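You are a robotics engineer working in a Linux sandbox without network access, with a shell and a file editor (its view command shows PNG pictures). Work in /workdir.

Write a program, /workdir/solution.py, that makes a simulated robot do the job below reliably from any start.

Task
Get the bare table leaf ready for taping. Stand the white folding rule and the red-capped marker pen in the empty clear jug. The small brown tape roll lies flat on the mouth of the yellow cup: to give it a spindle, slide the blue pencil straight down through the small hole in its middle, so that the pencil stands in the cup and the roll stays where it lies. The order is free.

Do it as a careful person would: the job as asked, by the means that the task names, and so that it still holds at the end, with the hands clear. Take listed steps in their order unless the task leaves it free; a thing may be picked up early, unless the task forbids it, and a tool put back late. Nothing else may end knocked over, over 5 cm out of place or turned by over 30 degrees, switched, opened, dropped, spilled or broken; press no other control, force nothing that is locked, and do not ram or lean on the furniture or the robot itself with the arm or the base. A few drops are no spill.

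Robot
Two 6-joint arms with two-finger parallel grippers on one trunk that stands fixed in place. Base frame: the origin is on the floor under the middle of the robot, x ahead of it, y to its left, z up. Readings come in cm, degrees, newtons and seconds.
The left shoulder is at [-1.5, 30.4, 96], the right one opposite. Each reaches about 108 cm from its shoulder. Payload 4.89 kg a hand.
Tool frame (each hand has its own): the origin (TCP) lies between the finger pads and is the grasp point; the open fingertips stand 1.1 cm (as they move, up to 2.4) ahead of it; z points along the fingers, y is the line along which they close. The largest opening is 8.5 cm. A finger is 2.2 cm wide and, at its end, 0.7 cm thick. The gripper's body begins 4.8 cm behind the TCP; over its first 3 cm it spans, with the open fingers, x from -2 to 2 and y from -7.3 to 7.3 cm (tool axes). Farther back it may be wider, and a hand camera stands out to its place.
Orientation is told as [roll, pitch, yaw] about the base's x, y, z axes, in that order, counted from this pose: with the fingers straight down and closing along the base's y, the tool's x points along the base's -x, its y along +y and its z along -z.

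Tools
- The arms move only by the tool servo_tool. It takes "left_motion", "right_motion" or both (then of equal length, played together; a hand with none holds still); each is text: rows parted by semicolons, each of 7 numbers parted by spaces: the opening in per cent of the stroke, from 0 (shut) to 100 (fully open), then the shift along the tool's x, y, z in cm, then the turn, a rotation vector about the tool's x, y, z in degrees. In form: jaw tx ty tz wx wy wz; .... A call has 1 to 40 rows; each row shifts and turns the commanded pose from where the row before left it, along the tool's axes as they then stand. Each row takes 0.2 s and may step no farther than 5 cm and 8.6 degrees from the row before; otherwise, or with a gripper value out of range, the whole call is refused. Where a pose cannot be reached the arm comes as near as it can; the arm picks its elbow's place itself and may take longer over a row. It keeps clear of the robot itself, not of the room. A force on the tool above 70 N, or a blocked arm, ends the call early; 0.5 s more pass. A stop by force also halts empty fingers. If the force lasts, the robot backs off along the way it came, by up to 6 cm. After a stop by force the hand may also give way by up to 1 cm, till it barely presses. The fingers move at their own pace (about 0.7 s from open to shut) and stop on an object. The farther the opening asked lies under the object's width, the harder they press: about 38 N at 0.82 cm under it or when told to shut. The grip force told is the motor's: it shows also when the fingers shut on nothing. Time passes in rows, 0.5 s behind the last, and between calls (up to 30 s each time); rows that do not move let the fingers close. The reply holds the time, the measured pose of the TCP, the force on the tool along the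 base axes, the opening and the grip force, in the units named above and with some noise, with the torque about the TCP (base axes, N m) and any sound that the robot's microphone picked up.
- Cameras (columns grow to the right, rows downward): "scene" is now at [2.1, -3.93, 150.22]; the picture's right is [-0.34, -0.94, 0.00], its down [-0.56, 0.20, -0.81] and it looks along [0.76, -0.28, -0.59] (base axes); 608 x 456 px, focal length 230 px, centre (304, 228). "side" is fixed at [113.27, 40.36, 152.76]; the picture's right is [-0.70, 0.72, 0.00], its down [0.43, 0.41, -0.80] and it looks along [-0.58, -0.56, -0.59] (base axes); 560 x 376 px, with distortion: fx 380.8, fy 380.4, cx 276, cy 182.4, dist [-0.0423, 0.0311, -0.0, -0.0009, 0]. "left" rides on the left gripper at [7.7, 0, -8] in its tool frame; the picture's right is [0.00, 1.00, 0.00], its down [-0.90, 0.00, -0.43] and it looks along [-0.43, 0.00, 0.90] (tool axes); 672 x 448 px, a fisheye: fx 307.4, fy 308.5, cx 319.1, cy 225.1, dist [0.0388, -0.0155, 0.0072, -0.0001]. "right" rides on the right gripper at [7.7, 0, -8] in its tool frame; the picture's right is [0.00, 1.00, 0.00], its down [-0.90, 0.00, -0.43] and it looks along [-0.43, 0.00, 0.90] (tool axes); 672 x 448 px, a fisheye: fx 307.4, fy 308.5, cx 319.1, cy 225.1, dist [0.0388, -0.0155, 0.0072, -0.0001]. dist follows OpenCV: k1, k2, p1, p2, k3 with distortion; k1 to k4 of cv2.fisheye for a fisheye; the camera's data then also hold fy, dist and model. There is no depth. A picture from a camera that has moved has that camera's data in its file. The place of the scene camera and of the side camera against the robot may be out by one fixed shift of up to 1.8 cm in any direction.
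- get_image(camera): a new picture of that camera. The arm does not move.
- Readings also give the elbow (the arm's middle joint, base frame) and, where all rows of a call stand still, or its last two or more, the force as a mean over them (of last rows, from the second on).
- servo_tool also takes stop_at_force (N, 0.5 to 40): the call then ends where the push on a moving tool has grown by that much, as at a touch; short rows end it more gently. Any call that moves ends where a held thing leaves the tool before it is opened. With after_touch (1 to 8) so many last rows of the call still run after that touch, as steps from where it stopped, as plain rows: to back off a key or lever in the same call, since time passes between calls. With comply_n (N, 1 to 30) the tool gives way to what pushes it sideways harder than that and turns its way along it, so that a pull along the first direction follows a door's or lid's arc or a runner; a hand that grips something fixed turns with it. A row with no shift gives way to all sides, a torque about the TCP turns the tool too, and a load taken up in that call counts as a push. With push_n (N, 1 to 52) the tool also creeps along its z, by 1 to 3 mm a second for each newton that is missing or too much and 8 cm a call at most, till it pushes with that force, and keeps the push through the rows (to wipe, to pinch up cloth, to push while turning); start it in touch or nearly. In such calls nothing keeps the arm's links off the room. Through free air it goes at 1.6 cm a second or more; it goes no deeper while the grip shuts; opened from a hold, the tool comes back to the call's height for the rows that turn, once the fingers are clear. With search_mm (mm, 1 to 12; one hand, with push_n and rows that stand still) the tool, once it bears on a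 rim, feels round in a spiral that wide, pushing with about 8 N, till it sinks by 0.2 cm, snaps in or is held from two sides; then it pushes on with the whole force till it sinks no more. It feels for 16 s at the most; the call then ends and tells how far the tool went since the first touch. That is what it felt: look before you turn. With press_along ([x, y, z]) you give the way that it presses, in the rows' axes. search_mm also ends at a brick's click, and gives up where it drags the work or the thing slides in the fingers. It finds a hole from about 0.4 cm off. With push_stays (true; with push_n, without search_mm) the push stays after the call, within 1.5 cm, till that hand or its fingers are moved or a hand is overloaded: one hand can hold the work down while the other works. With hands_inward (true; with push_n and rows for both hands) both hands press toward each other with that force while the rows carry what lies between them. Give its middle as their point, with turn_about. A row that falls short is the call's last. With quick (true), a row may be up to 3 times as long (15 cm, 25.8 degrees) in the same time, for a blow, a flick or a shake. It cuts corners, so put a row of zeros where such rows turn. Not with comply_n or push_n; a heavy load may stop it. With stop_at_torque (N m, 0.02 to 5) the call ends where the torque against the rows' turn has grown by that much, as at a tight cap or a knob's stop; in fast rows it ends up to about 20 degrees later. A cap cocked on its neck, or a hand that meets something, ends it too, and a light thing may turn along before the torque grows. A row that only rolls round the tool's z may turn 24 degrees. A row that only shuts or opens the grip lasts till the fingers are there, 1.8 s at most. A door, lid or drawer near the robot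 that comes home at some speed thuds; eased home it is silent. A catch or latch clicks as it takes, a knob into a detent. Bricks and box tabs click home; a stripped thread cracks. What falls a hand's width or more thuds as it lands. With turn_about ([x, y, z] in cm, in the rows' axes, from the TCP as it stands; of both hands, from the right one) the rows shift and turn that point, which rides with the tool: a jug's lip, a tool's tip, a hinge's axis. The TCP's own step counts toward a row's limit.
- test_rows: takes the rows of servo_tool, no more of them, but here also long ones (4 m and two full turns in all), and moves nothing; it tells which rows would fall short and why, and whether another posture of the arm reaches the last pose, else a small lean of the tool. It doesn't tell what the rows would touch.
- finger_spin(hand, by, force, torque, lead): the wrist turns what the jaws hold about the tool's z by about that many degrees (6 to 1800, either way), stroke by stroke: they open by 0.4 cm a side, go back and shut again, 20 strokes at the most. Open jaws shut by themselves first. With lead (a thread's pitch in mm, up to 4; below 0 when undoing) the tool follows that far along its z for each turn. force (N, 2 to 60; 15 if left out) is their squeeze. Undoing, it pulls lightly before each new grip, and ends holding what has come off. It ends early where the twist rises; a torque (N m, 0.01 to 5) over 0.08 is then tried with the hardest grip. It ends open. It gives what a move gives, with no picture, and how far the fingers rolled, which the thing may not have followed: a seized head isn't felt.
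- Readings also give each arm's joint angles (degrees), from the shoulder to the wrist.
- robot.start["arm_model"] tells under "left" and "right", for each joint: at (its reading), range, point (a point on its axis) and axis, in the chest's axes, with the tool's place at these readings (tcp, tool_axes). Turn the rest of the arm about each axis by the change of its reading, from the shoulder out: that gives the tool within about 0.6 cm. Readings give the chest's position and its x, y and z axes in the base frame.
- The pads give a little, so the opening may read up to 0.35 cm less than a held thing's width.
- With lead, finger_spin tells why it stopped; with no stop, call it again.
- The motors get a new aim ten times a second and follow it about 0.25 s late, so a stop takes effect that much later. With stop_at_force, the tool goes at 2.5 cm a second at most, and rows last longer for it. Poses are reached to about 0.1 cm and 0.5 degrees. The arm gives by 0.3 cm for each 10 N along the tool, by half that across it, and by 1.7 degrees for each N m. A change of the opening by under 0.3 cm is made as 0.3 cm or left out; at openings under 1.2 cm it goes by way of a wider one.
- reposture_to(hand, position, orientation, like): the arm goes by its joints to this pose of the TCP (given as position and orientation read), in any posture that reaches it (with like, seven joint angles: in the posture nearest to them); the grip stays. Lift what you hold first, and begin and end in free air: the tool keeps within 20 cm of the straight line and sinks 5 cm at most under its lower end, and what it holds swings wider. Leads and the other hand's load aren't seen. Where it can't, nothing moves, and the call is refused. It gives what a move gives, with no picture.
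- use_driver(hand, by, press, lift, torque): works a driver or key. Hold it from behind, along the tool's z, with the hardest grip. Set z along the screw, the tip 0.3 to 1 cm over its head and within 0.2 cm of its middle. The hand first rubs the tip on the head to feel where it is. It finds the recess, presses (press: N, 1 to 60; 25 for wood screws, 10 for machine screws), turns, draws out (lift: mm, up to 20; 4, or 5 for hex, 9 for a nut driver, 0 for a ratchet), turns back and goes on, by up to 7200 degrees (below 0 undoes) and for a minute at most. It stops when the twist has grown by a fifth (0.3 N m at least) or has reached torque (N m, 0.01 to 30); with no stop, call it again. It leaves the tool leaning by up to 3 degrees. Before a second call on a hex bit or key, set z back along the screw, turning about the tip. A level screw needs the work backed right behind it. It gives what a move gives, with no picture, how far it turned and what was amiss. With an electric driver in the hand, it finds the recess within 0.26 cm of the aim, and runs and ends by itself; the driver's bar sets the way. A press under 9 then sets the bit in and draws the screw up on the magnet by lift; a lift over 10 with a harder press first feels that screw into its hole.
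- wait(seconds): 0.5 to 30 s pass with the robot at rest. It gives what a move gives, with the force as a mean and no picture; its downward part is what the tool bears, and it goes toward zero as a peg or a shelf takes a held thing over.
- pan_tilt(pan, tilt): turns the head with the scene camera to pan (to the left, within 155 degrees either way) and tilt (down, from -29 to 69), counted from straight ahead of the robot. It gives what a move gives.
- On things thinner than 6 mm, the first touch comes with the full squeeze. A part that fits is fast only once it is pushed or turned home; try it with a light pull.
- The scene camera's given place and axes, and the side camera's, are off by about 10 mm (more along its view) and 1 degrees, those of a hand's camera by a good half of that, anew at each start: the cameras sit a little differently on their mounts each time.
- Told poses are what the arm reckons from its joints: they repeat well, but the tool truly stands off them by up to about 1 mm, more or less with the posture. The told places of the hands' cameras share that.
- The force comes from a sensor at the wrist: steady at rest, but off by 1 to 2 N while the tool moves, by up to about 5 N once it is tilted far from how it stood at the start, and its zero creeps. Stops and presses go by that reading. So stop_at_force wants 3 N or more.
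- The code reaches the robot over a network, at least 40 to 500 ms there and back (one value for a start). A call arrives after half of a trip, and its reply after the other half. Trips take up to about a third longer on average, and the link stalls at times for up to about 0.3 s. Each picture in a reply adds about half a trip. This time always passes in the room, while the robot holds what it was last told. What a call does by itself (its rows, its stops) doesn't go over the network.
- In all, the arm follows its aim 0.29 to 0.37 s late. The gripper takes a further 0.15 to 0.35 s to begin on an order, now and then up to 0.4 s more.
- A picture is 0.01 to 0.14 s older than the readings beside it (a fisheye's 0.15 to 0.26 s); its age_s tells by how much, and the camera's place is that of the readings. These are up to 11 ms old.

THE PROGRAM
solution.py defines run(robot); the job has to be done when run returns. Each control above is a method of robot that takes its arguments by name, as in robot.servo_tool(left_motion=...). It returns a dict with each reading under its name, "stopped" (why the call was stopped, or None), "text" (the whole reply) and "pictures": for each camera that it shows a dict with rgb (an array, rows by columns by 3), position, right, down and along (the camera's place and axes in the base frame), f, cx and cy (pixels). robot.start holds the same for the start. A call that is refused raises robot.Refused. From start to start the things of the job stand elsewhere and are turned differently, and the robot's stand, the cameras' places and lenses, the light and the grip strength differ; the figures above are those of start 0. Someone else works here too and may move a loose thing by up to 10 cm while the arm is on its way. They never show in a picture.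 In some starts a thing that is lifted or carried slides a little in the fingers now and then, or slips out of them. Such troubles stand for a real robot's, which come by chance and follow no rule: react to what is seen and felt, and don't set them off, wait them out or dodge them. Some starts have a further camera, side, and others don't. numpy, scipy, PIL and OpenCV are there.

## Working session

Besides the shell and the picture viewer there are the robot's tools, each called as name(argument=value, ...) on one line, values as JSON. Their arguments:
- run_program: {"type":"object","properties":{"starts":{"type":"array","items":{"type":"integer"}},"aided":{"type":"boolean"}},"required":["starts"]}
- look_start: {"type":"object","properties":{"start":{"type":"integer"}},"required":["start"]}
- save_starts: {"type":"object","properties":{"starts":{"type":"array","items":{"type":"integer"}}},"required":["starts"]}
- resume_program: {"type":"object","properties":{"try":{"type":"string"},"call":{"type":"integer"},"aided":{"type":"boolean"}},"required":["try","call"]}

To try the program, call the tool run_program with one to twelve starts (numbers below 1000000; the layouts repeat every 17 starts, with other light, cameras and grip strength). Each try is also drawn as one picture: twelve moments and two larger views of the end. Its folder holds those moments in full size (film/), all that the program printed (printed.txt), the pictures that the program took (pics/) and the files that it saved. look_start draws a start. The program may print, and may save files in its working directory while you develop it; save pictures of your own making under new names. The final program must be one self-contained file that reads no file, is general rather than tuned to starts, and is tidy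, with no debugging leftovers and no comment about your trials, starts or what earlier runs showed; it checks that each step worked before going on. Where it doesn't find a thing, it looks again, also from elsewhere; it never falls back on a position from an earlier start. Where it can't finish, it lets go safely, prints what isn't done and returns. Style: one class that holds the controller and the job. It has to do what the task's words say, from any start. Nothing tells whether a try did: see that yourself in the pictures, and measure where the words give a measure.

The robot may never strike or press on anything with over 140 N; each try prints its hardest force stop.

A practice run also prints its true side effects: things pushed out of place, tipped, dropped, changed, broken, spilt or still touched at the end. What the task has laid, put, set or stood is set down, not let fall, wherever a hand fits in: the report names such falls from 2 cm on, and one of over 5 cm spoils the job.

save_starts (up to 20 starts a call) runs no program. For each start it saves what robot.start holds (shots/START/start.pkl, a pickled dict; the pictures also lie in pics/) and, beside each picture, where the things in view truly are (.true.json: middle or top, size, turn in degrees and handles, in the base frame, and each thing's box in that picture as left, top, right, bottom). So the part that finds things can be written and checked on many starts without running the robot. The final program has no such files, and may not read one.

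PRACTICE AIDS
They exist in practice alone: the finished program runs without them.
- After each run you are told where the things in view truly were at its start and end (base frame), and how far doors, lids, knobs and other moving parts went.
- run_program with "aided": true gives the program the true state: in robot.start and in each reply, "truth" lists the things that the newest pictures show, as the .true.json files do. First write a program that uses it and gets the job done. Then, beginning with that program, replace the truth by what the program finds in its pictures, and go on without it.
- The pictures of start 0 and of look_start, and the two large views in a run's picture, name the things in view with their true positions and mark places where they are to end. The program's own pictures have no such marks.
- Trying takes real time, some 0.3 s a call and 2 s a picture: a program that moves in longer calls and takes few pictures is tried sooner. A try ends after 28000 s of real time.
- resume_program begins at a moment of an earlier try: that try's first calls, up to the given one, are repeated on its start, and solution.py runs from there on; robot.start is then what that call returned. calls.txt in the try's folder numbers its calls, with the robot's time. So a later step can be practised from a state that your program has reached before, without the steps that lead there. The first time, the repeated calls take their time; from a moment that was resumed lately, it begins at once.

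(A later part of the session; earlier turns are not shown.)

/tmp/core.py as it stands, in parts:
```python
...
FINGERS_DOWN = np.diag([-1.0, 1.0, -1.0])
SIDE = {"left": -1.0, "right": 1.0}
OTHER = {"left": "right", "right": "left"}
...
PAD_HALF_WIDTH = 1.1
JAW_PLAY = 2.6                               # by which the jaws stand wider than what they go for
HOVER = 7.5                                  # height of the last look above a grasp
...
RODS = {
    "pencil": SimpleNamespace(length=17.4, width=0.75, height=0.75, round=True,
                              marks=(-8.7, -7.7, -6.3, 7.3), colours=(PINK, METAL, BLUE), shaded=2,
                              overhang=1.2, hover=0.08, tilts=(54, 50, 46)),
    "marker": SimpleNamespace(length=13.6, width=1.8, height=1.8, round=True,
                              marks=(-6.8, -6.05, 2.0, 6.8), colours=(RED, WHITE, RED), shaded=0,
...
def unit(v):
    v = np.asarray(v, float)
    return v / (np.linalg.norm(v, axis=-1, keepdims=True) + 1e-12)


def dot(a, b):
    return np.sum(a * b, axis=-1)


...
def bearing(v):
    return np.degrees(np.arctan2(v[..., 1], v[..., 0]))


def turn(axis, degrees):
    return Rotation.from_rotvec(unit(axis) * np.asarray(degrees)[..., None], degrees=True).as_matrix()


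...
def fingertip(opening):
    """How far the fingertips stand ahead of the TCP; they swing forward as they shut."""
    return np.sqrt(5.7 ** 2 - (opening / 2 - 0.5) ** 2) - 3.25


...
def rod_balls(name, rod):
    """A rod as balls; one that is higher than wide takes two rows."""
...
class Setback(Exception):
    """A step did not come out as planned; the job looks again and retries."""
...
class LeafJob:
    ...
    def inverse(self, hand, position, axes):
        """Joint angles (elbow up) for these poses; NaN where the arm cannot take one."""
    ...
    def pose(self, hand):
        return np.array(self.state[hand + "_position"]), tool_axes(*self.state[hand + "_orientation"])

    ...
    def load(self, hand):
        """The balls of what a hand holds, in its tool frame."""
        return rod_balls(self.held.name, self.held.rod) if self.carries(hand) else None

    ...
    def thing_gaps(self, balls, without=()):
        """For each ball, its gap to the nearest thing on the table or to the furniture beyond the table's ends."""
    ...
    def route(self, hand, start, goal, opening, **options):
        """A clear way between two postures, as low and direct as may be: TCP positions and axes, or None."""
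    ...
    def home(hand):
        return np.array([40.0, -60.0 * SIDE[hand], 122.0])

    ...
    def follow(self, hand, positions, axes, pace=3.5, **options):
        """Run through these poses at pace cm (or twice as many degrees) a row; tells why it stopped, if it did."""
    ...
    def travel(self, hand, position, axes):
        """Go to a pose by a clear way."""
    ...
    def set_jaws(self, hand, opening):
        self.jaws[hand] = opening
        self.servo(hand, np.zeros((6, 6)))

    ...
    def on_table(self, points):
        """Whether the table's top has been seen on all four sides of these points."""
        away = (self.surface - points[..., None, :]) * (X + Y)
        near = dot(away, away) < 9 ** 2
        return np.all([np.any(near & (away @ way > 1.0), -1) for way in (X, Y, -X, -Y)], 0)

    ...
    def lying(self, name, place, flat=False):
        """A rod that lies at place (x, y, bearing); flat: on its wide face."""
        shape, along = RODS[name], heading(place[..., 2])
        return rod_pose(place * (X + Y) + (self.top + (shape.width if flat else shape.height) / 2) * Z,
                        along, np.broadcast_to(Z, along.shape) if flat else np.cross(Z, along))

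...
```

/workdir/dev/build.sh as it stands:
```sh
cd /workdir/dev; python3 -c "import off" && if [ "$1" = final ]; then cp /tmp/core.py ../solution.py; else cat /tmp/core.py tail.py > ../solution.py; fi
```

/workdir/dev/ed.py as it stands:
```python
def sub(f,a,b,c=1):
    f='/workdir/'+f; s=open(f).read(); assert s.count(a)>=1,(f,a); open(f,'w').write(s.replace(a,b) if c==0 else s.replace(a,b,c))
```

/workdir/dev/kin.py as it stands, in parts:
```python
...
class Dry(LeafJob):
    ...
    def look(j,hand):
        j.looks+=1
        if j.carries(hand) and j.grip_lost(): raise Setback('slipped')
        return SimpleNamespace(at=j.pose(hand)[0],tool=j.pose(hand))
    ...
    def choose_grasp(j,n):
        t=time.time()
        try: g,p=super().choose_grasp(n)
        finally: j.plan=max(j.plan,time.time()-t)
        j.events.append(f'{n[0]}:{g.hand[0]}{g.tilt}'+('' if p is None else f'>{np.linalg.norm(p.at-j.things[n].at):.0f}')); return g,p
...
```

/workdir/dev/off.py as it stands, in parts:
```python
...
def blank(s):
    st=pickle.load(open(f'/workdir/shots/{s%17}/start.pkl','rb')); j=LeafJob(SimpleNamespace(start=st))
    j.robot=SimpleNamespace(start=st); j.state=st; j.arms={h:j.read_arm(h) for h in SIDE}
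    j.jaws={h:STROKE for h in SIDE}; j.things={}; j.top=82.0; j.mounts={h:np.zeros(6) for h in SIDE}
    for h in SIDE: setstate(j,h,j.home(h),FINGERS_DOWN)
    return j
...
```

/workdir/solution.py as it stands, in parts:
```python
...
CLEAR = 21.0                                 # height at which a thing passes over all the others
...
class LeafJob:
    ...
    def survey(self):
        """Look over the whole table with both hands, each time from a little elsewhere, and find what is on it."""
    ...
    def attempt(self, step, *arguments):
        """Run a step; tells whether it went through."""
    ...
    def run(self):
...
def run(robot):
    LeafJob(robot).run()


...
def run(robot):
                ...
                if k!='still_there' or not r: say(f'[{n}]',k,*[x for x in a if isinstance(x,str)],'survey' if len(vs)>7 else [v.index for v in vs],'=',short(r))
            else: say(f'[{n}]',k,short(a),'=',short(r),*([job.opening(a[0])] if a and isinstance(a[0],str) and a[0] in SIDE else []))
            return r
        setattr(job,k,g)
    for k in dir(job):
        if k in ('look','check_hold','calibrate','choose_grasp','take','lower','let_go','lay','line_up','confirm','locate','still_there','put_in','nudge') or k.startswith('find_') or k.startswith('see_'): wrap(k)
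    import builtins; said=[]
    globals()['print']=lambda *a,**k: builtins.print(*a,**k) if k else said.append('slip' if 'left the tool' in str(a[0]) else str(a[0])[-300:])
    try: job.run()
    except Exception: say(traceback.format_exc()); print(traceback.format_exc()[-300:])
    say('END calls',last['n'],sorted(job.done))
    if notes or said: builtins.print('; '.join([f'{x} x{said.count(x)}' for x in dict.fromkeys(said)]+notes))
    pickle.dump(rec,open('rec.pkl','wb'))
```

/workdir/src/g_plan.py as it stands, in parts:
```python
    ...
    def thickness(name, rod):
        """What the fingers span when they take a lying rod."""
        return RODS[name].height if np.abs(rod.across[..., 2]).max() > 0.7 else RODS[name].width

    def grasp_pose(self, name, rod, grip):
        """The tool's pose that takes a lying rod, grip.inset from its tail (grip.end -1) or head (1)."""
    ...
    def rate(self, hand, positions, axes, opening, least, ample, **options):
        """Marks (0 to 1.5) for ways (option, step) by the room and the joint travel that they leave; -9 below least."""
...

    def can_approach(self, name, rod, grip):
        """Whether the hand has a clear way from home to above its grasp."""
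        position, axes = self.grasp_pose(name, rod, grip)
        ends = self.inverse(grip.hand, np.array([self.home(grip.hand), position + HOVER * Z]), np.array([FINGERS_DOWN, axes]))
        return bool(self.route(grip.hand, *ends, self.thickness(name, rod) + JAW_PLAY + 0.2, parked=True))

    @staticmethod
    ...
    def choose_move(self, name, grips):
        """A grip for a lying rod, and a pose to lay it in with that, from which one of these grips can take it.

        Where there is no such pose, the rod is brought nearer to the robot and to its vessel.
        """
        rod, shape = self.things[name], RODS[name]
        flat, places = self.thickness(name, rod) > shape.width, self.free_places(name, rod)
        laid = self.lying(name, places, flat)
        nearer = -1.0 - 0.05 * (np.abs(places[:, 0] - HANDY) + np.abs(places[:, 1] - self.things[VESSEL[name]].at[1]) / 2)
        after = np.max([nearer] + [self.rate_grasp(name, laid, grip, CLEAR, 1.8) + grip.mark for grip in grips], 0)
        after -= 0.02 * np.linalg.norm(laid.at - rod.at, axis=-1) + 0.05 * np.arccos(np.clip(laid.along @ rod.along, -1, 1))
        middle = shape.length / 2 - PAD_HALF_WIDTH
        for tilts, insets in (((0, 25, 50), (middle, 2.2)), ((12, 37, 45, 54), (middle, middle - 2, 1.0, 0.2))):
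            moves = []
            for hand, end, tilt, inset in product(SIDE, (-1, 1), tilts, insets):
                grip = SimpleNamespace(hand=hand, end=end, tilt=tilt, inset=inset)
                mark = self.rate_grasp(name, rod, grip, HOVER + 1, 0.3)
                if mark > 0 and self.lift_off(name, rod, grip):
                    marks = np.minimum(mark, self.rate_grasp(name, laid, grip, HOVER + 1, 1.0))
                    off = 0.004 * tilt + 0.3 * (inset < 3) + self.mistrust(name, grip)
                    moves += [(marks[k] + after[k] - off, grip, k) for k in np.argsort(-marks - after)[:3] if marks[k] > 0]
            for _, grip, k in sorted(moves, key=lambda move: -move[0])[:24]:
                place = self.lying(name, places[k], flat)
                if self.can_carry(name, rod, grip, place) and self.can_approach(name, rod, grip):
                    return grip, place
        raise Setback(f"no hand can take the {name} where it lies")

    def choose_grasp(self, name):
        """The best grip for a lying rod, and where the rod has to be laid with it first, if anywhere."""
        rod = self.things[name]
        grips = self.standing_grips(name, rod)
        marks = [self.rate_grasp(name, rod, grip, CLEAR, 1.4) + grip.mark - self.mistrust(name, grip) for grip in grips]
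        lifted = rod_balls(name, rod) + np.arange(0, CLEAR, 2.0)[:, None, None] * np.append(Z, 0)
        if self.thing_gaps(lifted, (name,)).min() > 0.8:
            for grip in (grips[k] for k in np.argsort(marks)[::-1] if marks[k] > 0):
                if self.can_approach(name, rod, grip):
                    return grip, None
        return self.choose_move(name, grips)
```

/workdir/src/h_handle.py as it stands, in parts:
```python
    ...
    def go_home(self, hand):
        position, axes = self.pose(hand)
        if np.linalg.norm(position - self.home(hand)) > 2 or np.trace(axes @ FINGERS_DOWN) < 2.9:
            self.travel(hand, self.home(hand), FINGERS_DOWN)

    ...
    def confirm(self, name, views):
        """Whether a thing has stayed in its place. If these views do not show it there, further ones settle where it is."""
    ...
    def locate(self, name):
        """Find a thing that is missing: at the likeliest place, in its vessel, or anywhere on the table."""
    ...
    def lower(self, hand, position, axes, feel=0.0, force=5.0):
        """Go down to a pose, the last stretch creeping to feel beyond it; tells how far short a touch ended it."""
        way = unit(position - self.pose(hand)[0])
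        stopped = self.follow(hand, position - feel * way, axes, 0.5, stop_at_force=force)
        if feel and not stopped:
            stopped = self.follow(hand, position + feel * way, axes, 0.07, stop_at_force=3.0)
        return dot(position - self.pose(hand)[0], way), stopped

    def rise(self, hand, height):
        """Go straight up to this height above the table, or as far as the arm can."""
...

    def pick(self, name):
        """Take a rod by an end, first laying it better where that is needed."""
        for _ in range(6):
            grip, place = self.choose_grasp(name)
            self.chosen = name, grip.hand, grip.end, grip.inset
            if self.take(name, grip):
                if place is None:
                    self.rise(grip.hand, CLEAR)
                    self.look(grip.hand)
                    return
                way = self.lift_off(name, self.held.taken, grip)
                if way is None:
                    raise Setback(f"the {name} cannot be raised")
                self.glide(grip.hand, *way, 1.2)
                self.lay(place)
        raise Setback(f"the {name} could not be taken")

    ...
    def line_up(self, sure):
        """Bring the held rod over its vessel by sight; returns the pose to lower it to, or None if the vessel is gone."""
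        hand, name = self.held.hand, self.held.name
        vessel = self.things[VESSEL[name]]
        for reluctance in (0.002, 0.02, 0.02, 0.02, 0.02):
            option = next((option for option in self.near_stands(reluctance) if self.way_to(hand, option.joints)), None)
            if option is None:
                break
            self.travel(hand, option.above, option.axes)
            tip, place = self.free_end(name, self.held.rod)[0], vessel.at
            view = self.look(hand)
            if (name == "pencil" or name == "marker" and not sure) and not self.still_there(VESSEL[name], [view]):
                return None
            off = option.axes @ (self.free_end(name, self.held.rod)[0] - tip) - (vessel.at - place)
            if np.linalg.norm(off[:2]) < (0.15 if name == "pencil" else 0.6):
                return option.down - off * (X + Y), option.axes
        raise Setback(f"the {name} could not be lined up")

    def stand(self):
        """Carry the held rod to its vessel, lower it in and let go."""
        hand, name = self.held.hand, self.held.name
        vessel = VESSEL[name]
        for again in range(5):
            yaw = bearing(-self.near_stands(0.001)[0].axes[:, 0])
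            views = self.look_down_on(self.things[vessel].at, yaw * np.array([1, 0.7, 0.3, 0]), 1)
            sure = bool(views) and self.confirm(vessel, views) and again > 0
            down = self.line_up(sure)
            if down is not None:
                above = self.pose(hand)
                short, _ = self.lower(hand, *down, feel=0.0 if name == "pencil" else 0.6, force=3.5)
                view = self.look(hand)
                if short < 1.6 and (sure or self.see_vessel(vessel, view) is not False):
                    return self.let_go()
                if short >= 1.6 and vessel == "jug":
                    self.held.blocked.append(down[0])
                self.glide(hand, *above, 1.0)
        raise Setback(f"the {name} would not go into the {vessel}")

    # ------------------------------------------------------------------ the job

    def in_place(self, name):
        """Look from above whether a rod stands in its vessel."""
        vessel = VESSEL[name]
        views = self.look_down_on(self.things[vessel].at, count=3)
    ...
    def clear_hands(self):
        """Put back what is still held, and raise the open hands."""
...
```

```bash
cd /workdir; rm -rf /tmp/src_v3; cp -r src /tmp/src_v3; cp -r src dev/src_v3_backup; cd dev; cat > /tmp/e1.py <<'EOF'
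from ed import sub
sub('src/g_plan.py','''        raise Setback(f"no hand can take the {name} where it lies")
''','''        return None

    def choose_push(self, name):
        """A push with shut fingers that swings an end of a rod into the open: hand, tool axes and TCP path; or None."""
        rod, length, pushes = self.things[name], RODS[name].length, []
        tilt, yaw = np.array(list(product((0, 20, 35, 50), range(0, 360, 30))), float).T
        axes = turn(Z, yaw) @ turn(Y, -tilt) @ FINGERS_DOWN
        corner = fingertip(0) * axes[..., 2] - PAD_HALF_WIDTH * axes[..., 0] * (tilt > 0)[:, None]
        gap_now = self.thing_gaps(rod_balls(name, rod), (name,)).mean()
        for end, side, far in product((-1, 1), (-1, 1), (4.0, 7.0)):
            arm, way = end * rod.along, side * np.cross(Z, rod.along)
            pivot, lever = rod.at - 0.3 * length * arm, 0.8 * length - 2.5
            swung = unit(lever * arm + np.linspace(0.3, 1, 4)[:, None] * far * way)
            middles = pivot + 0.3 * length * swung
            places = np.column_stack([middles[:, :2], bearing(swung)])
            gaps = self.thing_gaps(rod_balls(name, self.lying(name, places)), (name,))
            gain = gaps[-1].mean() - gap_now + 0.7 * (rod.at - middles[-1])[0]
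            inward = dot(way, np.median(self.surface, 0) - rod.at) > 0
            if gaps.min() < -0.3 or gain < 0 or not (inward or self.on_table(middles[-1] + 2 * way)):
                continue
            touch = (pivot + lever * arm) * (X + Y) + (self.top + 0.25) * Z - self.thickness(name, rod) / 2 * way
            steps = (-2.5, HOVER), (-2.5, HOVER / 2), (-2.5, 0), (far / 2 - 1, 0), (far - 1, 0), (far - 1, HOVER)
            paths = touch + np.array(steps) @ [way, Z] - corner[:, None]
            for hand in SIDE:
                marks = self.rate(hand, paths, axes, 0.0, 0.3, 2.0, without=(name,))
                pushes += [(marks[k] + 0.3 * gain, hand, axes[k], paths[k]) for k in np.flatnonzero(marks > 0)]
        for _, hand, axes, path in sorted(pushes, key=lambda push: -push[0])[:12]:
            if self.can_reach(hand, path[0], axes, 0.0):
                return hand, axes, path
        return None
''')
sub('src/g_plan.py','''    def can_approach(self, name, rod, grip):
        """Whether the hand has a clear way from home to above its grasp."""
        position, axes = self.grasp_pose(name, rod, grip)
        ends = self.inverse(grip.hand, np.array([self.home(grip.hand), position + HOVER * Z]), np.array([FINGERS_DOWN, axes]))
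        return bool(self.route(grip.hand, *ends, self.thickness(name, rod) + JAW_PLAY + 0.2, parked=True))
''','''    def can_reach(self, hand, position, axes, opening):
        """Whether the empty hand has a clear way from home to a pose."""
        ends = self.inverse(hand, np.array([self.home(hand), position]), np.array([FINGERS_DOWN, axes]))
        return bool(self.route(hand, *ends, opening, parked=True))

    def can_approach(self, name, rod, grip):
        position, axes = self.grasp_pose(name, rod, grip)
        return self.can_reach(grip.hand, position + HOVER * Z, axes, self.thickness(name, rod) + JAW_PLAY + 0.2)
''')
sub('src/g_plan.py','''"""The best grip for a lying rod, and where the rod has to be laid with it first, if anywhere."""''',
 '''"""The best grip for a lying rod, and where the rod has to be laid with it first, if anywhere; or None."""''')
sub('src/g_plan.py','''        """A grip for a lying rod, and a pose to lay it in with that, from which one of these grips can take it.

        Where there is no such pose, the rod is brought nearer to the robot and to its vessel.
''','''        """A grip for a lying rod, and a pose to lay it in with that, from which one of these grips can take it.

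        Where there is no such pose, the rod is brought nearer to the robot and to its vessel; None if no grip fits.
''')
sub('src/h_handle.py','''    def pick(self, name):
        """Take a rod by an end, first laying it better where that is needed."""
        for _ in range(6):
            grip, place = self.choose_grasp(name)
''','''    def push_out(self, name):
        """Push a rod that no hand can take a little way into the open, and find it again."""
        push = self.choose_push(name)
        if push is None:
            raise Setback(f"no hand can get at the {name} where it lies")
        hand, axes, (above, _, start, _, end, _) = push
        self.go_home(OTHER[hand])
        self.set_jaws(hand, 0.0)
        self.travel(hand, above, axes)
        if self.confirm(name, [self.look(hand)]):
            self.set_jaws(hand, 0.0)
            self.travel(hand, above, axes)
            if self.lower(hand, start, axes)[0] < 0.3:
                self.follow(hand, end, axes, 0.3, stop_at_force=4.0)
            self.hints[name] = self.things.pop(name).at
            self.clear_hands()
            self.locate(name)

    def pick(self, name):
        """Take a rod by an end, first laying it better where that is needed."""
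        for _ in range(6):
            plan = self.choose_grasp(name)
            if plan is None:
                self.push_out(name)
                continue
            grip, place = plan
''')
EOF
PYTHONPATH=. python3 /tmp/e1.py
cat > t23.py <<'EOF'
from kin import *
for s,n,things,surf in pickle.load(open('stuck.pkl','rb')):
    j=blank(s); j.things=things; j.surface=surf; out=[]
    for k in range(5):
        if j.choose_grasp(n): out.append('OK'); break
        r=j.choose_push(n)
        if r is None: out.append('none'); break
        h,ax,path=r; rod=j.things[n]; L=RODS[n].length; tip=path[4]+fingertip(0)*ax[:,2]; way=unit(path[4]-path[2])
        arm=rod.along*np.sign(dot(tip-rod.at,rod.along)); far=np.linalg.norm(path[4]-path[2])-1.5; pivot=rod.at-.3*L*arm; sw=unit((.8*L-2.5)*arm+far*way)
        j.things[n]=j.lying(n,np.append((pivot+.3*L*sw)[:2],bearing(sw*np.sign(dot(arm,rod.along))))); out.append(f'{h[0]}{np.degrees(np.arccos(-ax[2,2])):.0f}/{far:.0f}')
    print(s,n,*out)
EOF
time python3 t23.py | paste -sd';' | cut -c1-2500
```

```text
0 marker r35/7 r20/7 OK;0 pencil l20/4 OK;1 marker none;3 pencil none;3 pencil l35/4 none;3 marker r20/7 OK;3 rule OK;6 marker r35/4 OK;13 marker none;14 marker none;14 pencil r35/4 l20/7 OK;15 marker none;15 marker r35/4 none;16 pencil OK;16 marker none;16 marker OK
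real	0m38.558s
user	0m37.649s
sys	0m0.897s
```

```bash
cd /workdir; bash dev/build.sh; python3 - <<'EOF'
s=open('/workdir/solution.py').read()
s=s.replace("    try: job.run()\n","""    def forced():
        job.survey()
        for n in RODS:
            r=job.things[n]; a,b=r.at.copy(),bearing(r.along); p=job.choose_push(n)
            if p is None: builtins.print(n,'no push'); continue
            job.attempt(job.push_out,n); r=job.things.get(n)
            builtins.print(n,'tilt %.0f'%np.degrees(np.arccos(-p[1][2,2])),'push',(p[2][4]-p[2][2])[:2],'moved',None if r is None else ((r.at-a)[:2],round((bearing(r.along)-b+180)%360-180)))
        job.clear_hands()
    try: forced()
""")
open('/workdir/solution.py','w').write(s)
EOF
```

```text
(no output)
```

run_program(starts=[0,3,6,14], aided=true)

```text
start 0: the program ran to its end; ended at 209 s after 86 calls; force stops 0; side effects: none; picture: runs/017_start0/film.png
truly, at the start (base frame, cm): marker pen middle [65.1, -20.1, 82.9], turned -91.0 degrees; measuring jug middle [78.6, -34.6, 89.2], turned -83.0 degrees; folding rule middle [64.3, -55.7, 83.7], turned -39.0 degrees; pencil middle [74.6, 16.3, 82.4], turned -44.0 degrees; wetting cup middle [80.6, -4.0, 90.3], turned 52.0 degrees
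truly, at the end (base frame, cm): marker pen middle [65.1, -20.1, 82.9], turned -91.0 degrees; measuring jug middle [78.6, -34.6, 89.2], turned -83.0 degrees; folding rule middle [64.7, -55.3, 83.7], turned -36.0 degrees; pencil middle [77.2, 19.3, 82.4], turned -8.0 degrees; wetting cup middle [80.6, -4.0, 90.3], turned 52.0 degrees; pale trimmed offcut middle [57.8, -82.2, 86.1], turned 90.0 degrees; short tan trimmed offcut middle [69.3, -82.2, 86.1], turned 90.0 degrees; brown trimmed offcut middle [46.4, -82.2, 86.1], turned 90.0 degrees
pencil tilt 0 push [5.93 6.09] moved (array([2.6 , 3.14]), 36)
marker tilt 20 push [-8.5   0.08] moved (array([-0.03, -0.03]), 0)
rule tilt 20 push [5.42 6.55] moved (array([0.37, 0.43]), 3)
moved pencil 4.0

start 3: the program ran to its end; ended at 178 s after 71 calls; force stops 0; side effects: none; picture: runs/017_start3/film.png
truly, at the start (base frame, cm): marker pen middle [63.2, 24.2, 82.9], turned -95.0 degrees; measuring jug middle [75.8, -0.7, 89.2], turned 71.0 degrees; folding rule middle [57.9, -19.1, 83.7], turned 114.0 degrees; pencil middle [73.2, 50.3, 82.4], turned -148.0 degrees; wetting cup middle [82.8, 21.8, 90.3], turned 76.0 degrees
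truly, at the end (base frame, cm): marker pen middle [60.3, 25.1, 82.8], turned -117.0 degrees; measuring jug middle [75.8, -0.7, 89.2], turned 71.0 degrees; folding rule middle [57.9, -19.1, 83.7], turned 114.0 degrees; pencil middle [74.3, 46.6, 82.4], turned 179.0 degrees; wetting cup middle [82.8, 21.8, 90.3], turned 76.0 degrees; small tape roll middle [82.8, 21.8, 99.3], turned 76.0 degrees
pencil tilt 0 push [ 4.56 -7.17] moved (array([ 1.05, -3.55]), -33)
marker tilt 0 push [-5.48  0.47] moved (array([-3. ,  0.9]), -23)
rule no push
moved pencil 3.9; moved marker 3.0

start 6: the program ran to its end; ended at 163 s after 71 calls; force stops 0; side effects: none; picture: runs/017_start6/film.png
truly, at the start (base frame, cm): marker pen middle [80.6, 9.4, 82.9], turned -145.0 degrees; measuring jug middle [65.3, -3.9, 89.2], turned -173.0 degrees; folding rule middle [62.2, -29.1, 83.7], turned -93.0 degrees; pencil middle [79.3, 60.9, 82.4], turned -176.0 degrees; wetting cup middle [70.7, 31.9, 90.3], turned -175.0 degrees; small tape roll middle [70.7, 31.9, 99.3], turned -175.0 degrees
truly, at the end (base frame, cm): marker pen middle [79.8, 12.5, 82.8], turned 170.0 degrees; measuring jug middle [65.3, -3.9, 89.2], turned -173.0 degrees; folding rule middle [62.2, -29.1, 83.7], turned -93.0 degrees; pencil middle [78.7, 56.7, 82.4], turned 150.0 degrees; wetting cup middle [70.7, 31.9, 90.3], turned -175.0 degrees; small tape roll middle [70.7, 31.9, 99.3], turned -175.0 degrees; long veneer strip middle [93.2, -5.9, 82.1], turned 90.0 degrees; brown trimmed offcut middle [46.4, -77.2, 86.1], turned 90.0 degrees; long veneer piece middle [100.6, 14.2, 82.1], turned 90.0 degrees; pale trimmed offcut middle [57.8, -77.2, 86.1], turned 90.0 degrees
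pencil tilt 0 push [ 0.74 -8.47] moved (array([-0.59, -4.05]), -34)
marker tilt 0 push [-4.87  6.97] moved (array([-0.94,  3.09]), -46)
rule no push
moved pencil 4.2; moved marker 3.2

start 14: the program ran to its end; ended at 122 s after 55 calls; force stops 0; side effects: none; picture: runs/017_start14/film.png
truly, at the start (base frame, cm): marker pen middle [57.0, -31.3, 82.9], turned 83.0 degrees; measuring jug middle [79.1, -14.7, 89.2], turned 90.0 degrees; folding rule middle [70.6, -30.5, 83.7], turned 92.0 degrees; pencil middle [81.0, 25.9, 82.4], turned -35.0 degrees; wetting cup middle [59.9, 8.2, 90.3], turned -169.0 degrees; small tape roll middle [59.9, 8.2, 99.3], turned -169.0 degrees
truly, at the end (base frame, cm): marker pen middle [57.0, -31.3, 82.9], turned 83.0 degrees; measuring jug middle [79.1, -14.7, 89.2], turned 90.0 degrees; folding rule middle [70.6, -30.5, 83.7], turned 92.0 degrees; pencil middle [82.4, 29.2, 82.4], turned -2.0 degrees; wetting cup middle [59.9, 8.2, 90.3], turned -169.0 degrees; small tape roll middle [59.9, 8.2, 99.3], turned -169.0 degrees; short veneer piece middle [101.3, 34.6, 82.1], turned 90.0 degrees; brown trimmed offcut middle [46.4, -82.2, 86.1], turned 90.0 degrees; long veneer piece middle [100.6, 9.2, 82.1], turned 90.0 degrees
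pencil tilt 0 push [5.04 6.84] moved (array([1.37, 3.39]), 35)
marker no push
rule no push
moved pencil 3.6
```

```bash
cd /workdir; cut -c1-200 runs/017_start0/log.txt | grep -v " look " | tail -40
```

```text
  68.9 [38] calibrate (12 views) = True
  68.9 [38] find_vessel jug survey = ({at=[78.28 -33.18 82.08] handle=279.61}, 0.40)
  68.9 [38] find_vessel cup survey = ({at=[80.51 -3.97 82.08]}, 0.89)
  68.9 [38] find_lying pencil survey = ({at=[74.66 16.14 82.46] along=[0.72 -0.70 0.00]}, 0.78)
  68.9 [38] find_lying marker survey = ({at=[65.15 -20.09 82.98] along=[-0.01 -1.00 0.00]}, 0.74)
  68.9 [38] find_lying rule survey = ({at=[64.30 -55.76 83.78] along=[-0.77 0.64 0.00]}, 0.93)
 100.2 [43] find_lying pencil [12] = ({at=[74.57 16.23 82.46] along=[0.72 -0.70 0.00]}, 0.75)
 100.2 [43] confirm (pencil, 1 views) = True
 109.0 [45] lower (left, [77.10 9.75 84.76], M) = (-0.03, None) 0.0
 127.3    TRUTH [52] pencil [74.6, 16.3, 82.4] -> [77.2, 19.3, 82.4] -8.0 0
 132.5 [55] find_lying pencil [13, 14] = ({at=[77.26 19.28 82.46] along=[0.99 -0.14 0.00]}, 0.81)
 132.5 [49] locate (pencil) = None
 142.3 [59] find_lying marker [15] = ({at=[65.13 -20.31 82.98] along=[-0.01 -1.00 0.00]}, 0.53)
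 142.3 [59] confirm (marker, 1 views) = True
 146.6    STOP stopped in row 18 (left  [[0.2, 1.7, 1.4]]
 151.3 [61] lower (left, [66.65 -24.42 84.24], M) = (0.42, stopped in r) 0.0
 175.0 [71] find_lying marker [16, 17] = ({at=[65.12 -20.12 82.98] along=[-0.02 -1.00 0.00]}, 0.70)
 175.0 [64] locate (marker) = None
 184.9 [75] find_lying rule [18] = ({at=[64.34 -55.69 83.78] along=[-0.77 0.63 0.00]}, 0.93)
 184.9 [75] confirm (rule, 1 views) = True
 188.9    STOP stopped in row 18 (right [[0.9, -1.1, 0.8]]
 193.6 [77] lower (right, [68.36 -62.63 84.24], M) = (0.38, stopped in r) 0.0
 203.6    TRUTH [83] rule [64.3, -55.7, 83.7] -> [64.7, -55.3, 83.7] -36.0 0
 208.8 [86] find_lying rule [19, 20] = ({at=[64.67 -55.34 83.78] along=[-0.80 0.60 0.00]}, 0.91)
 208.8 [80] locate (rule) = None
 208.8 END calls 86 []
```

```bash
cd /workdir/dev; cat > /tmp/e2.py <<'EOF'
from ed import sub
sub('src/g_plan.py','product((0, 20, 35, 50), range(0, 360, 30))','product((-20, 0, 20, 35, 50), range(0, 360, 30))')
sub('src/g_plan.py','turn(Y, -tilt) @ FINGERS_DOWN','turn(Y, tilt) @ FINGERS_DOWN')
sub('src/g_plan.py','* (tilt > 0)[:, None]','* np.sign(tilt)[:, None]')
sub('src/h_handle.py','''            self.hints[name] = self.things.pop(name).at
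            self.clear_hands()
''','''            self.hints[name] = self.things.pop(name).at
            self.rise(hand, CLEAR)
''')
EOF
PYTHONPATH=. python3 /tmp/e2.py; time python3 t23.py | paste -sd';' | cut -c1-2500
cat > forced.py <<'EOF'
import subprocess; subprocess.run(['bash','/workdir/dev/build.sh'])
s=open('/workdir/solution.py').read()
s=s.replace("product((-20, 0, 20, 35, 50)","product((-20, 20, 35, 50)")
s=s.replace("    try: job.run()\n","""    def forced():
        job.survey()
        for n in RODS:
            r=job.things[n]; a,b=r.at.copy(),bearing(r.along); p=job.choose_push(n)
            if p is None: builtins.print(n,'no push'); continue
            job.attempt(job.push_out,n); r=job.things.get(n)
            builtins.print(n,'tilt %.0f'%np.degrees(np.arcsin(p[1][2,0])),'push',(p[2][4]-p[2][2])[:2],'moved',None if r is None else ((r.at-a)[:2],round((bearing(r.along)-b+180)%360-180)))
        job.clear_hands()
    try: forced()
""")
open('/workdir/solution.py','w').write(s)
EOF
python3 forced.py
```

```text
0 marker r50/7 r20/7 OK;0 pencil l50/4 OK;1 marker none;3 pencil none;3 pencil l50/4 none;3 marker r35/7 OK;3 rule OK;6 marker none;13 marker none;14 marker none;14 pencil r20/4 l50/7 OK;15 marker none;15 marker none;16 pencil OK;16 marker none;16 marker OK
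real	0m31.512s
user	0m31.155s
sys	0m0.540s
```

run_program(starts=[0,1,5,9], aided=true)

```text
start 0: the program ran to its end; ended at 237 s after 92 calls; force stops 0; side effects: none; picture: runs/018_start0/film.png
truly, at the start (base frame, cm): marker pen middle [65.1, -20.1, 82.9], turned -91.0 degrees; measuring jug middle [78.6, -34.6, 89.2], turned -83.0 degrees; folding rule middle [64.3, -55.7, 83.7], turned -39.0 degrees; pencil middle [74.6, 16.3, 82.4], turned -44.0 degrees; wetting cup middle [80.6, -4.0, 90.3], turned 52.0 degrees
truly, at the end (base frame, cm): marker pen middle [64.9, -20.1, 82.9], turned -135.0 degrees; measuring jug middle [78.6, -34.6, 89.2], turned -83.0 degrees; folding rule middle [64.6, -55.3, 83.7], turned -38.0 degrees; pencil middle [77.9, 19.6, 82.4], turned -42.0 degrees; wetting cup middle [80.6, -4.0, 90.3], turned 52.0 degrees; pale trimmed offcut middle [57.8, -82.2, 86.1], turned 90.0 degrees; short tan trimmed offcut middle [69.3, -82.2, 86.1], turned 90.0 degrees; brown trimmed offcut middle [46.4, -82.2, 86.1], turned 90.0 degrees
pencil tilt -20 push [5.94 6.08] moved (array([3.28, 3.31]), 2)
marker tilt -20 push [-5.5   0.05] moved (array([-0.31, -0.09]), -44)
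rule tilt 50 push [5.42 6.55] moved (array([0.21, 0.45]), 2)
moved pencil 4.7

start 1: the program ran to its end; ended at 179 s after 70 calls; force stops 0; side effects: none; picture: runs/018_start1/film.png
truly, at the start (base frame, cm): marker pen middle [52.9, 3.0, 82.9], turned -73.0 degrees; measuring jug middle [71.6, -14.5, 89.2], turned 145.0 degrees; folding rule middle [74.7, -47.3, 83.7], turned 138.0 degrees; pencil middle [74.0, 37.9, 82.4], turned -144.0 degrees; wetting cup middle [56.6, 15.8, 90.3], turned -44.0 degrees; small tape roll middle [56.6, 15.8, 99.3], turned -44.0 degrees
truly, at the end (base frame, cm): marker pen middle [52.9, 3.0, 82.9], turned -73.0 degrees; measuring jug middle [71.6, -14.5, 89.2], turned 145.0 degrees; folding rule middle [74.2, -42.9, 83.7], turned 156.0 degrees; pencil middle [73.1, 39.2, 82.4], turned -149.0 degrees; wetting cup middle [56.6, 15.8, 90.3], turned -44.0 degrees; long veneer piece middle [95.0, -58.0, 82.1], turned 90.0 degrees; short veneer piece middle [95.3, -35.4, 82.1], turned 90.0 degrees
pencil tilt -20 push [-4.94  6.92] moved (array([-0.82,  1.33]), -5)
marker no push
rule tilt -20 push [5.69 6.31] moved (array([-0.51,  4.37]), 18)
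moved pencil 1.6; moved rule 4.4

start 5: the program ran to its end; ended at 138 s after 54 calls; force stops 0; side effects: none; picture: runs/018_start5/film.png
truly, at the start (base frame, cm): marker pen middle [77.7, 15.6, 82.9], turned 147.0 degrees; measuring jug middle [76.8, -2.5, 89.2], turned 87.0 degrees; folding rule middle [68.2, -24.7, 83.7], turned 88.0 degrees; pencil middle [78.2, 46.2, 82.4], turned -83.0 degrees; wetting cup middle [58.1, 24.9, 90.3], turned 38.0 degrees; small tape roll middle [58.1, 24.9, 99.3], turned 38.0 degrees
truly, at the end (base frame, cm): marker pen middle [77.7, 15.6, 82.9], turned 147.0 degrees; measuring jug middle [76.8, -2.5, 89.2], turned 87.0 degrees; folding rule middle [68.2, -24.7, 83.7], turned 88.0 degrees; pencil middle [74.9, 45.6, 82.4], turned -57.0 degrees; wetting cup middle [58.1, 24.9, 90.3], turned 38.0 degrees; small tape roll middle [58.1, 24.9, 99.3], turned 38.0 degrees; brown trimmed offcut middle [46.4, -77.2, 86.1], turned 90.0 degrees; short veneer piece middle [101.3, 39.6, 82.1], turned 90.0 degrees; short veneer piece middle [101.2, 55.9, 82.1], turned 90.0 degrees; pale trimmed offcut middle [57.8, -77.2, 86.1], turned 90.0 degrees
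pencil tilt -20 push [-8.45 -0.88] moved (array([-3.28, -0.57]), 27)
marker no push
rule no push
moved pencil 3.4

start 9: the program ran to its end; ended at 218 s after 88 calls; force stops 0; side effects: none; picture: runs/018_start9/film.png
truly, at the start (base frame, cm): marker pen middle [51.0, 17.1, 82.9], turned -49.0 degrees; measuring jug middle [68.0, 8.5, 89.2], turned 18.0 degrees; folding rule middle [64.6, -28.3, 83.7], turned -143.0 degrees; pencil middle [51.8, 52.5, 82.4], turned -22.0 degrees; wetting cup middle [68.7, 25.0, 90.3], turned -148.0 degrees; small tape roll middle [68.7, 25.0, 99.3], turned -148.0 degrees
truly, at the end (base frame, cm): marker pen middle [50.4, 16.9, 82.9], turned -103.0 degrees; measuring jug middle [68.0, 8.5, 89.2], turned 18.0 degrees; folding rule middle [66.9, -32.1, 83.7], turned -163.0 degrees; pencil middle [50.7, 49.7, 82.4], turned -48.0 degrees; wetting cup middle [68.7, 25.0, 90.3], turned -148.0 degrees; long veneer strip middle [83.2, -15.9, 82.1], turned 90.0 degrees; mouldy veneer piece middle [90.4, -22.6, 82.1], turned 90.0 degrees; short veneer piece middle [90.1, -40.5, 82.1], turned 90.0 degrees; veneer piece middle [98.6, -32.7, 82.1], turned 90.0 degrees; long veneer piece middle [99.1, -9.6, 82.1], turned 90.0 degrees; tape end middle [104.7, -42.1, 83.7], its own corners [[107.1, -51.0, 82.3], [108.6, -51.1, 83.9], [108.1, -51.2, 85.4], [107.1, -51.0, 83.9]], 47% lying open; wound tape middle [106.8, -38.0, 83.1], its own corners [[100.6, -41.9, 82.3], [114.0, -39.2, 82.3], [114.0, -39.2, 83.9], [100.6, -41.9, 83.9]], 33% lying open; grey blotched veneer piece middle [107.4, -36.1, 82.1], turned 90.0 degrees; veneer piece middle [107.5, -17.2, 82.1], turned 90.0 degrees; long veneer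 piece middle [90.6, 4.2, 82.1], turned 90.0 degrees; black streaked veneer piece middle [98.7, -52.2, 82.1], turned 90.0 degrees
pencil tilt -20 push [-3.23 -7.86] moved (array([-1.29, -2.89]), -26)
marker tilt -20 push [-6.51 -5.46] moved (array([-0.65, -0.37]), -53)
rule tilt 50 push [ 5.1 -6.8] moved None
Setback: the left hand stopped: fell short. x1; ~~~~~~~^^^^^^^^^^^^^
  File "solution.py", line 1224, in rise
    self.glide(hand, steps[-1], axes, 1.5)
    ~~~~~~~~~~^^^^^^^^^^^^^^^^^^^^^^^^^^^^
  File "solution.py", line 617, in glide
    raise Setback(f"the {hand} hand stopped: {stopped}")
<run_path>.Setback: the left hand stopped: fell short
 x1; moved pencil 3.0
```

```bash
cd /workdir; cut -c1-260 runs/018_start9/log.txt | grep -v " look " | sed -n '18,32p'; tail -12 runs/018_start9/calls.txt | cut -c1-400; cut -c1-200 runs/018_start0/log.txt | grep -v " look " | tail -9
```

```text
 157.3 [63] locate (marker) = None
 169.2 [73] find_lying rule [18] = ({at=[82.53 -31.13 82.92] along=[0.02 1.00 0.00]}, 0.41)
 169.2 [73] still_there rule [18] = False
 187.9 [80] find_lying rule [19, 20, 18] = ({at=[64.66 -28.34 83.77] along=[0.80 0.60 0.00]}, 0.87)
 187.9 [73] confirm (rule, 1 views) = True
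 205.1 [83] lower (left, [68.91 -20.08 84.72], M) = (0.12, None) 0.0
 218.2 Traceback (most recent call last):
  File "solution.py", line 1538, in run
    try: forced()
         ~~~~~~^^
  File "solution.py", line 1537, in forced
    job.clear_hands()
    ~~~~~~~~~~~~~~~^^
  File "solution.py", line 1425, in clear_hands
    self.rise(hand, CLEAR)
77 183.3 s get_image
78 186.8 s servo_tool
79 187.9 s wait
80 188.0 s get_image
81 190.7 s servo_tool
82 199.7 s servo_tool
83 201.0 s servo_tool
84 205.1 s servo_tool
85 212.1 s servo_tool
86 214.8 s servo_tool
87 217.3 s servo_tool
88 218.2 s servo_tool
 185.8 [74] still_there rule [18] = False
 200.3 [80] find_lying rule [19, 20, 18] = ({at=[64.26 -55.71 83.80] along=[-0.77 0.63 0.00]}, 0.92)
 200.3 [74] confirm (rule, 1 views) = True
 214.0 [82] lower (right, [68.72 -63.26 84.75], M) = (0.18, None) 0.0
 214.0    STOP stopped in row 5 (right  [[-0.2, -3.6, 1.9]]
 228.1    TRUTH [88] rule [64.3, -55.7, 83.7] -> [64.6, -55.3, 83.7] -38.0 0
 233.3 [91] find_lying rule [21, 22] = ({at=[64.51 -55.33 83.80] along=[-0.79 0.62 0.00]}, 0.92)
 233.3 [85] locate (rule) = None
 237.1 END calls 92 []
```

View /workdir/runs/018_start9/film.png

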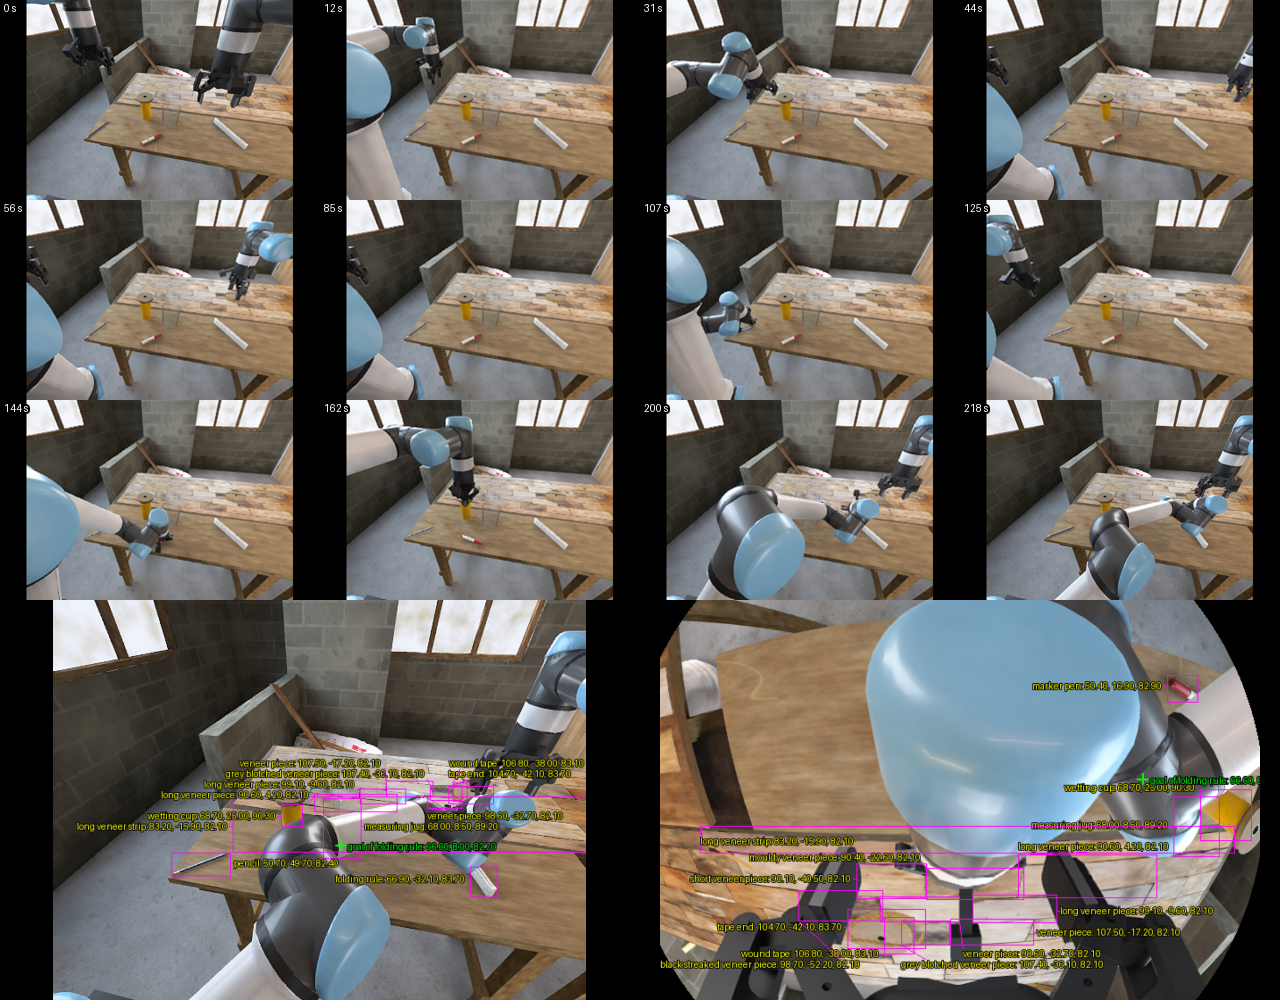

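```bash
cd /workdir/dev; cat > /tmp/e3.py <<'EOF'
from ed import sub
sub('src/g_plan.py','product((-20, 0, 20, 35, 50), range(0, 360, 30))','product((0, 20, 35, 50), range(0, 360, 30))')
sub('src/g_plan.py','* np.sign(tilt)[:, None]','* (tilt > 0)[:, None]')
sub('src/g_plan.py','''            touch = (pivot + lever * arm) * (X + Y) + (self.top + 0.25) * Z - self.thickness(name, rod) / 2 * way
''','''            touch = pivot + lever * arm - self.thickness(name, rod) / 2 * way
            touch[2] = self.top + min(RODS[name].width / 3, 0.5)
''')
sub('src/g_plan.py','''                marks = self.rate(hand, paths, axes, 0.0, 0.3, 2.0, without=(name,))
                pushes += [(marks[k] + 0.3 * gain, hand, axes[k], paths[k]) for k in np.flatnonzero(marks > 0)]
''','''                marks = np.minimum(self.rate(hand, paths[:, :3], axes, 0.0, 0.3, 0.5),
                                   self.rate(hand, paths, axes, 0.0, 0.3, 2.0, without=(name,)))
                pushes += [(marks[k] + 0.3 * gain - 0.01 * tilt[k], hand, axes[k], paths[k])
                           for k in np.flatnonzero(marks > 0)]
''')
sub('src/h_handle.py','''        if self.confirm(name, [self.look(hand)]):
            self.set_jaws(hand, 0.0)
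            self.travel(hand, above, axes)
            if self.lower(hand, start, axes)[0] < 0.3:
                self.follow(hand, end, axes, 0.3, stop_at_force=4.0)
            self.hints[name] = self.things.pop(name).at
            self.rise(hand, CLEAR)
            self.locate(name)
''','''        self.hints[name] = self.things.pop(name).at
        if self.lower(hand, start, axes)[0] < 0.4:
            self.follow(hand, end, axes, 0.3, stop_at_force=6.0)
        self.rise(hand, CLEAR)
        self.locate(name)
''')
EOF
PYTHONPATH=. python3 /tmp/e3.py; time python3 t23.py | paste -sd';' | cut -c1-2500; sed -i 's/"product((-20, 0, 20, 35, 50)","product((-20, 20, 35, 50)"/"product((0, 20, 35, 50), r","product((20, 35, 50), r"/' forced.py; python3 forced.py; grep -n "product((20" ../solution.py
```

```text
0 marker r20/7 r35/7 OK;0 pencil l35/4 OK;1 marker none;3 pencil none;3 pencil l50/4 none;3 marker r20/7 OK;3 rule OK;6 marker none;13 marker none;14 marker none;14 pencil r20/4 l50/7 OK;15 marker none;15 marker none;16 pencil OK;16 marker none;16 marker OK
1087:        tilt, yaw = np.array(list(product((20, 35, 50), range(0, 360, 30))), float).T
real	0m35.808s
user	0m35.221s
sys	0m0.537s
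```

run_program(starts=[0,1,9,12], aided=true)

```text
start 0: the program ran to its end; ended at 209 s after 74 calls; force stops 0; side effects: none; picture: runs/019_start0/film.png
truly, at the start (base frame, cm): marker pen middle [65.1, -20.1, 82.9], turned -91.0 degrees; measuring jug middle [78.6, -34.6, 89.2], turned -83.0 degrees; folding rule middle [64.3, -55.7, 83.7], turned -39.0 degrees; pencil middle [74.6, 16.3, 82.4], turned -44.0 degrees; wetting cup middle [80.6, -4.0, 90.3], turned 52.0 degrees
truly, at the end (base frame, cm): marker pen middle [65.3, -20.2, 82.9], turned -137.0 degrees; measuring jug middle [78.6, -34.6, 89.2], turned -83.0 degrees; folding rule middle [66.4, -52.4, 83.7], turned -20.0 degrees; pencil middle [76.1, 18.6, 82.4], turned -19.0 degrees; wetting cup middle [80.6, -4.0, 90.3], turned 52.0 degrees; pale trimmed offcut middle [57.8, -82.2, 86.1], turned 90.0 degrees; short tan trimmed offcut middle [69.3, -82.2, 86.1], turned 90.0 degrees; brown trimmed offcut middle [46.4, -82.2, 86.1], turned 90.0 degrees
pencil tilt 20 push [5.93 6.09] moved (array([1.51, 2.43]), 26)
marker tilt 20 push [-5.5   0.05] moved (array([ 0.13, -0.2 ]), -46)
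rule tilt 20 push [5.42 6.55] moved (array([2.05, 3.38]), 19)
moved pencil 2.7; moved rule 3.9

start 1: the program ran to its end; ended at 168 s after 62 calls; force stops 0; side effects: none; picture: runs/019_start1/film.png
truly, at the start (base frame, cm): marker pen middle [52.9, 3.0, 82.9], turned -73.0 degrees; measuring jug middle [71.6, -14.5, 89.2], turned 145.0 degrees; folding rule middle [74.7, -47.3, 83.7], turned 138.0 degrees; pencil middle [74.0, 37.9, 82.4], turned -144.0 degrees; wetting cup middle [56.6, 15.8, 90.3], turned -44.0 degrees; small tape roll middle [56.6, 15.8, 99.3], turned -44.0 degrees
truly, at the end (base frame, cm): marker pen middle [52.9, 3.0, 82.9], turned -73.0 degrees; measuring jug middle [71.6, -14.5, 89.2], turned 145.0 degrees; folding rule middle [74.3, -43.3, 83.7], turned 155.0 degrees; pencil middle [73.6, 38.5, 82.4], turned -144.0 degrees; wetting cup middle [56.6, 15.8, 90.3], turned -44.0 degrees; long veneer piece middle [95.0, -58.0, 82.1], turned 90.0 degrees; short veneer piece middle [95.3, -35.4, 82.1], turned 90.0 degrees
pencil tilt 20 push [-4.94  6.92] moved (array([-0.39,  0.61]), 0)
marker no push
rule tilt 20 push [5.69 6.31] moved (array([-0.41,  3.99]), 17)
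moved rule 4.0

start 9: the program ran to its end; ended at 186 s after 73 calls; force stops 0; side effects: none; picture: runs/019_start9/film.png
truly, at the start (base frame, cm): marker pen middle [51.0, 17.1, 82.9], turned -49.0 degrees; measuring jug middle [68.0, 8.5, 89.2], turned 18.0 degrees; folding rule middle [64.6, -28.3, 83.7], turned -143.0 degrees; pencil middle [51.8, 52.5, 82.4], turned -22.0 degrees; wetting cup middle [68.7, 25.0, 90.3], turned -148.0 degrees; small tape roll middle [68.7, 25.0, 99.3], turned -148.0 degrees
truly, at the end (base frame, cm): marker pen middle [51.1, 16.9, 82.9], turned -115.0 degrees; measuring jug middle [68.0, 8.5, 89.2], turned 18.0 degrees; folding rule middle [66.6, -31.8, 83.7], turned -163.0 degrees; pencil middle [50.7, 50.0, 82.4], turned -26.0 degrees; wetting cup middle [68.7, 25.0, 90.3], turned -148.0 degrees; long veneer strip middle [83.2, -15.9, 82.1], turned 90.0 degrees; mouldy veneer piece middle [90.4, -22.6, 82.1], turned 90.0 degrees
pencil tilt 20 push [-3.29 -7.84] moved (array([-1.22, -2.58]), -4)
marker tilt 20 push [-6.5  -5.47] moved (array([ 0.17, -0.45]), -65)
rule tilt 20 push [ 5.1 -6.8] moved (array([ 2.03, -3.54]), -20)
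moved pencil 2.7; moved rule 4.0

start 12: the program ran to its end; ended at 164 s after 63 calls; force stops 0; side effects: none; picture: runs/019_start12/film.png
truly, at the start (base frame, cm): marker pen middle [65.5, 6.8, 82.9], turned 96.0 degrees; measuring jug middle [77.8, -16.2, 89.2], turned 27.0 degrees; folding rule middle [61.8, -38.0, 83.7], turned -38.0 degrees; pencil middle [59.8, 48.4, 82.4], turned 159.0 degrees; wetting cup middle [64.1, 34.2, 90.3], turned -90.0 degrees; small tape roll middle [64.1, 34.2, 99.3], turned -90.0 degrees
truly, at the end (base frame, cm): marker pen middle [65.5, 6.8, 82.9], turned 96.0 degrees; measuring jug middle [77.8, -16.2, 89.2], turned 27.0 degrees; folding rule middle [59.6, -41.8, 83.7], turned -15.0 degrees; pencil middle [61.1, 52.0, 82.4], turned -178.0 degrees; wetting cup middle [64.1, 34.2, 90.3], turned -90.0 degrees; small tape roll middle [64.1, 34.2, 99.3], turned -90.0 degrees
pencil tilt 35 push [2.99 7.96] moved (array([1.31, 3.52]), 23)
marker no push
rule tilt 20 push [-5.26 -6.68] moved (array([-2.16, -3.82]), 23)
moved pencil 3.8; moved rule 4.4
```

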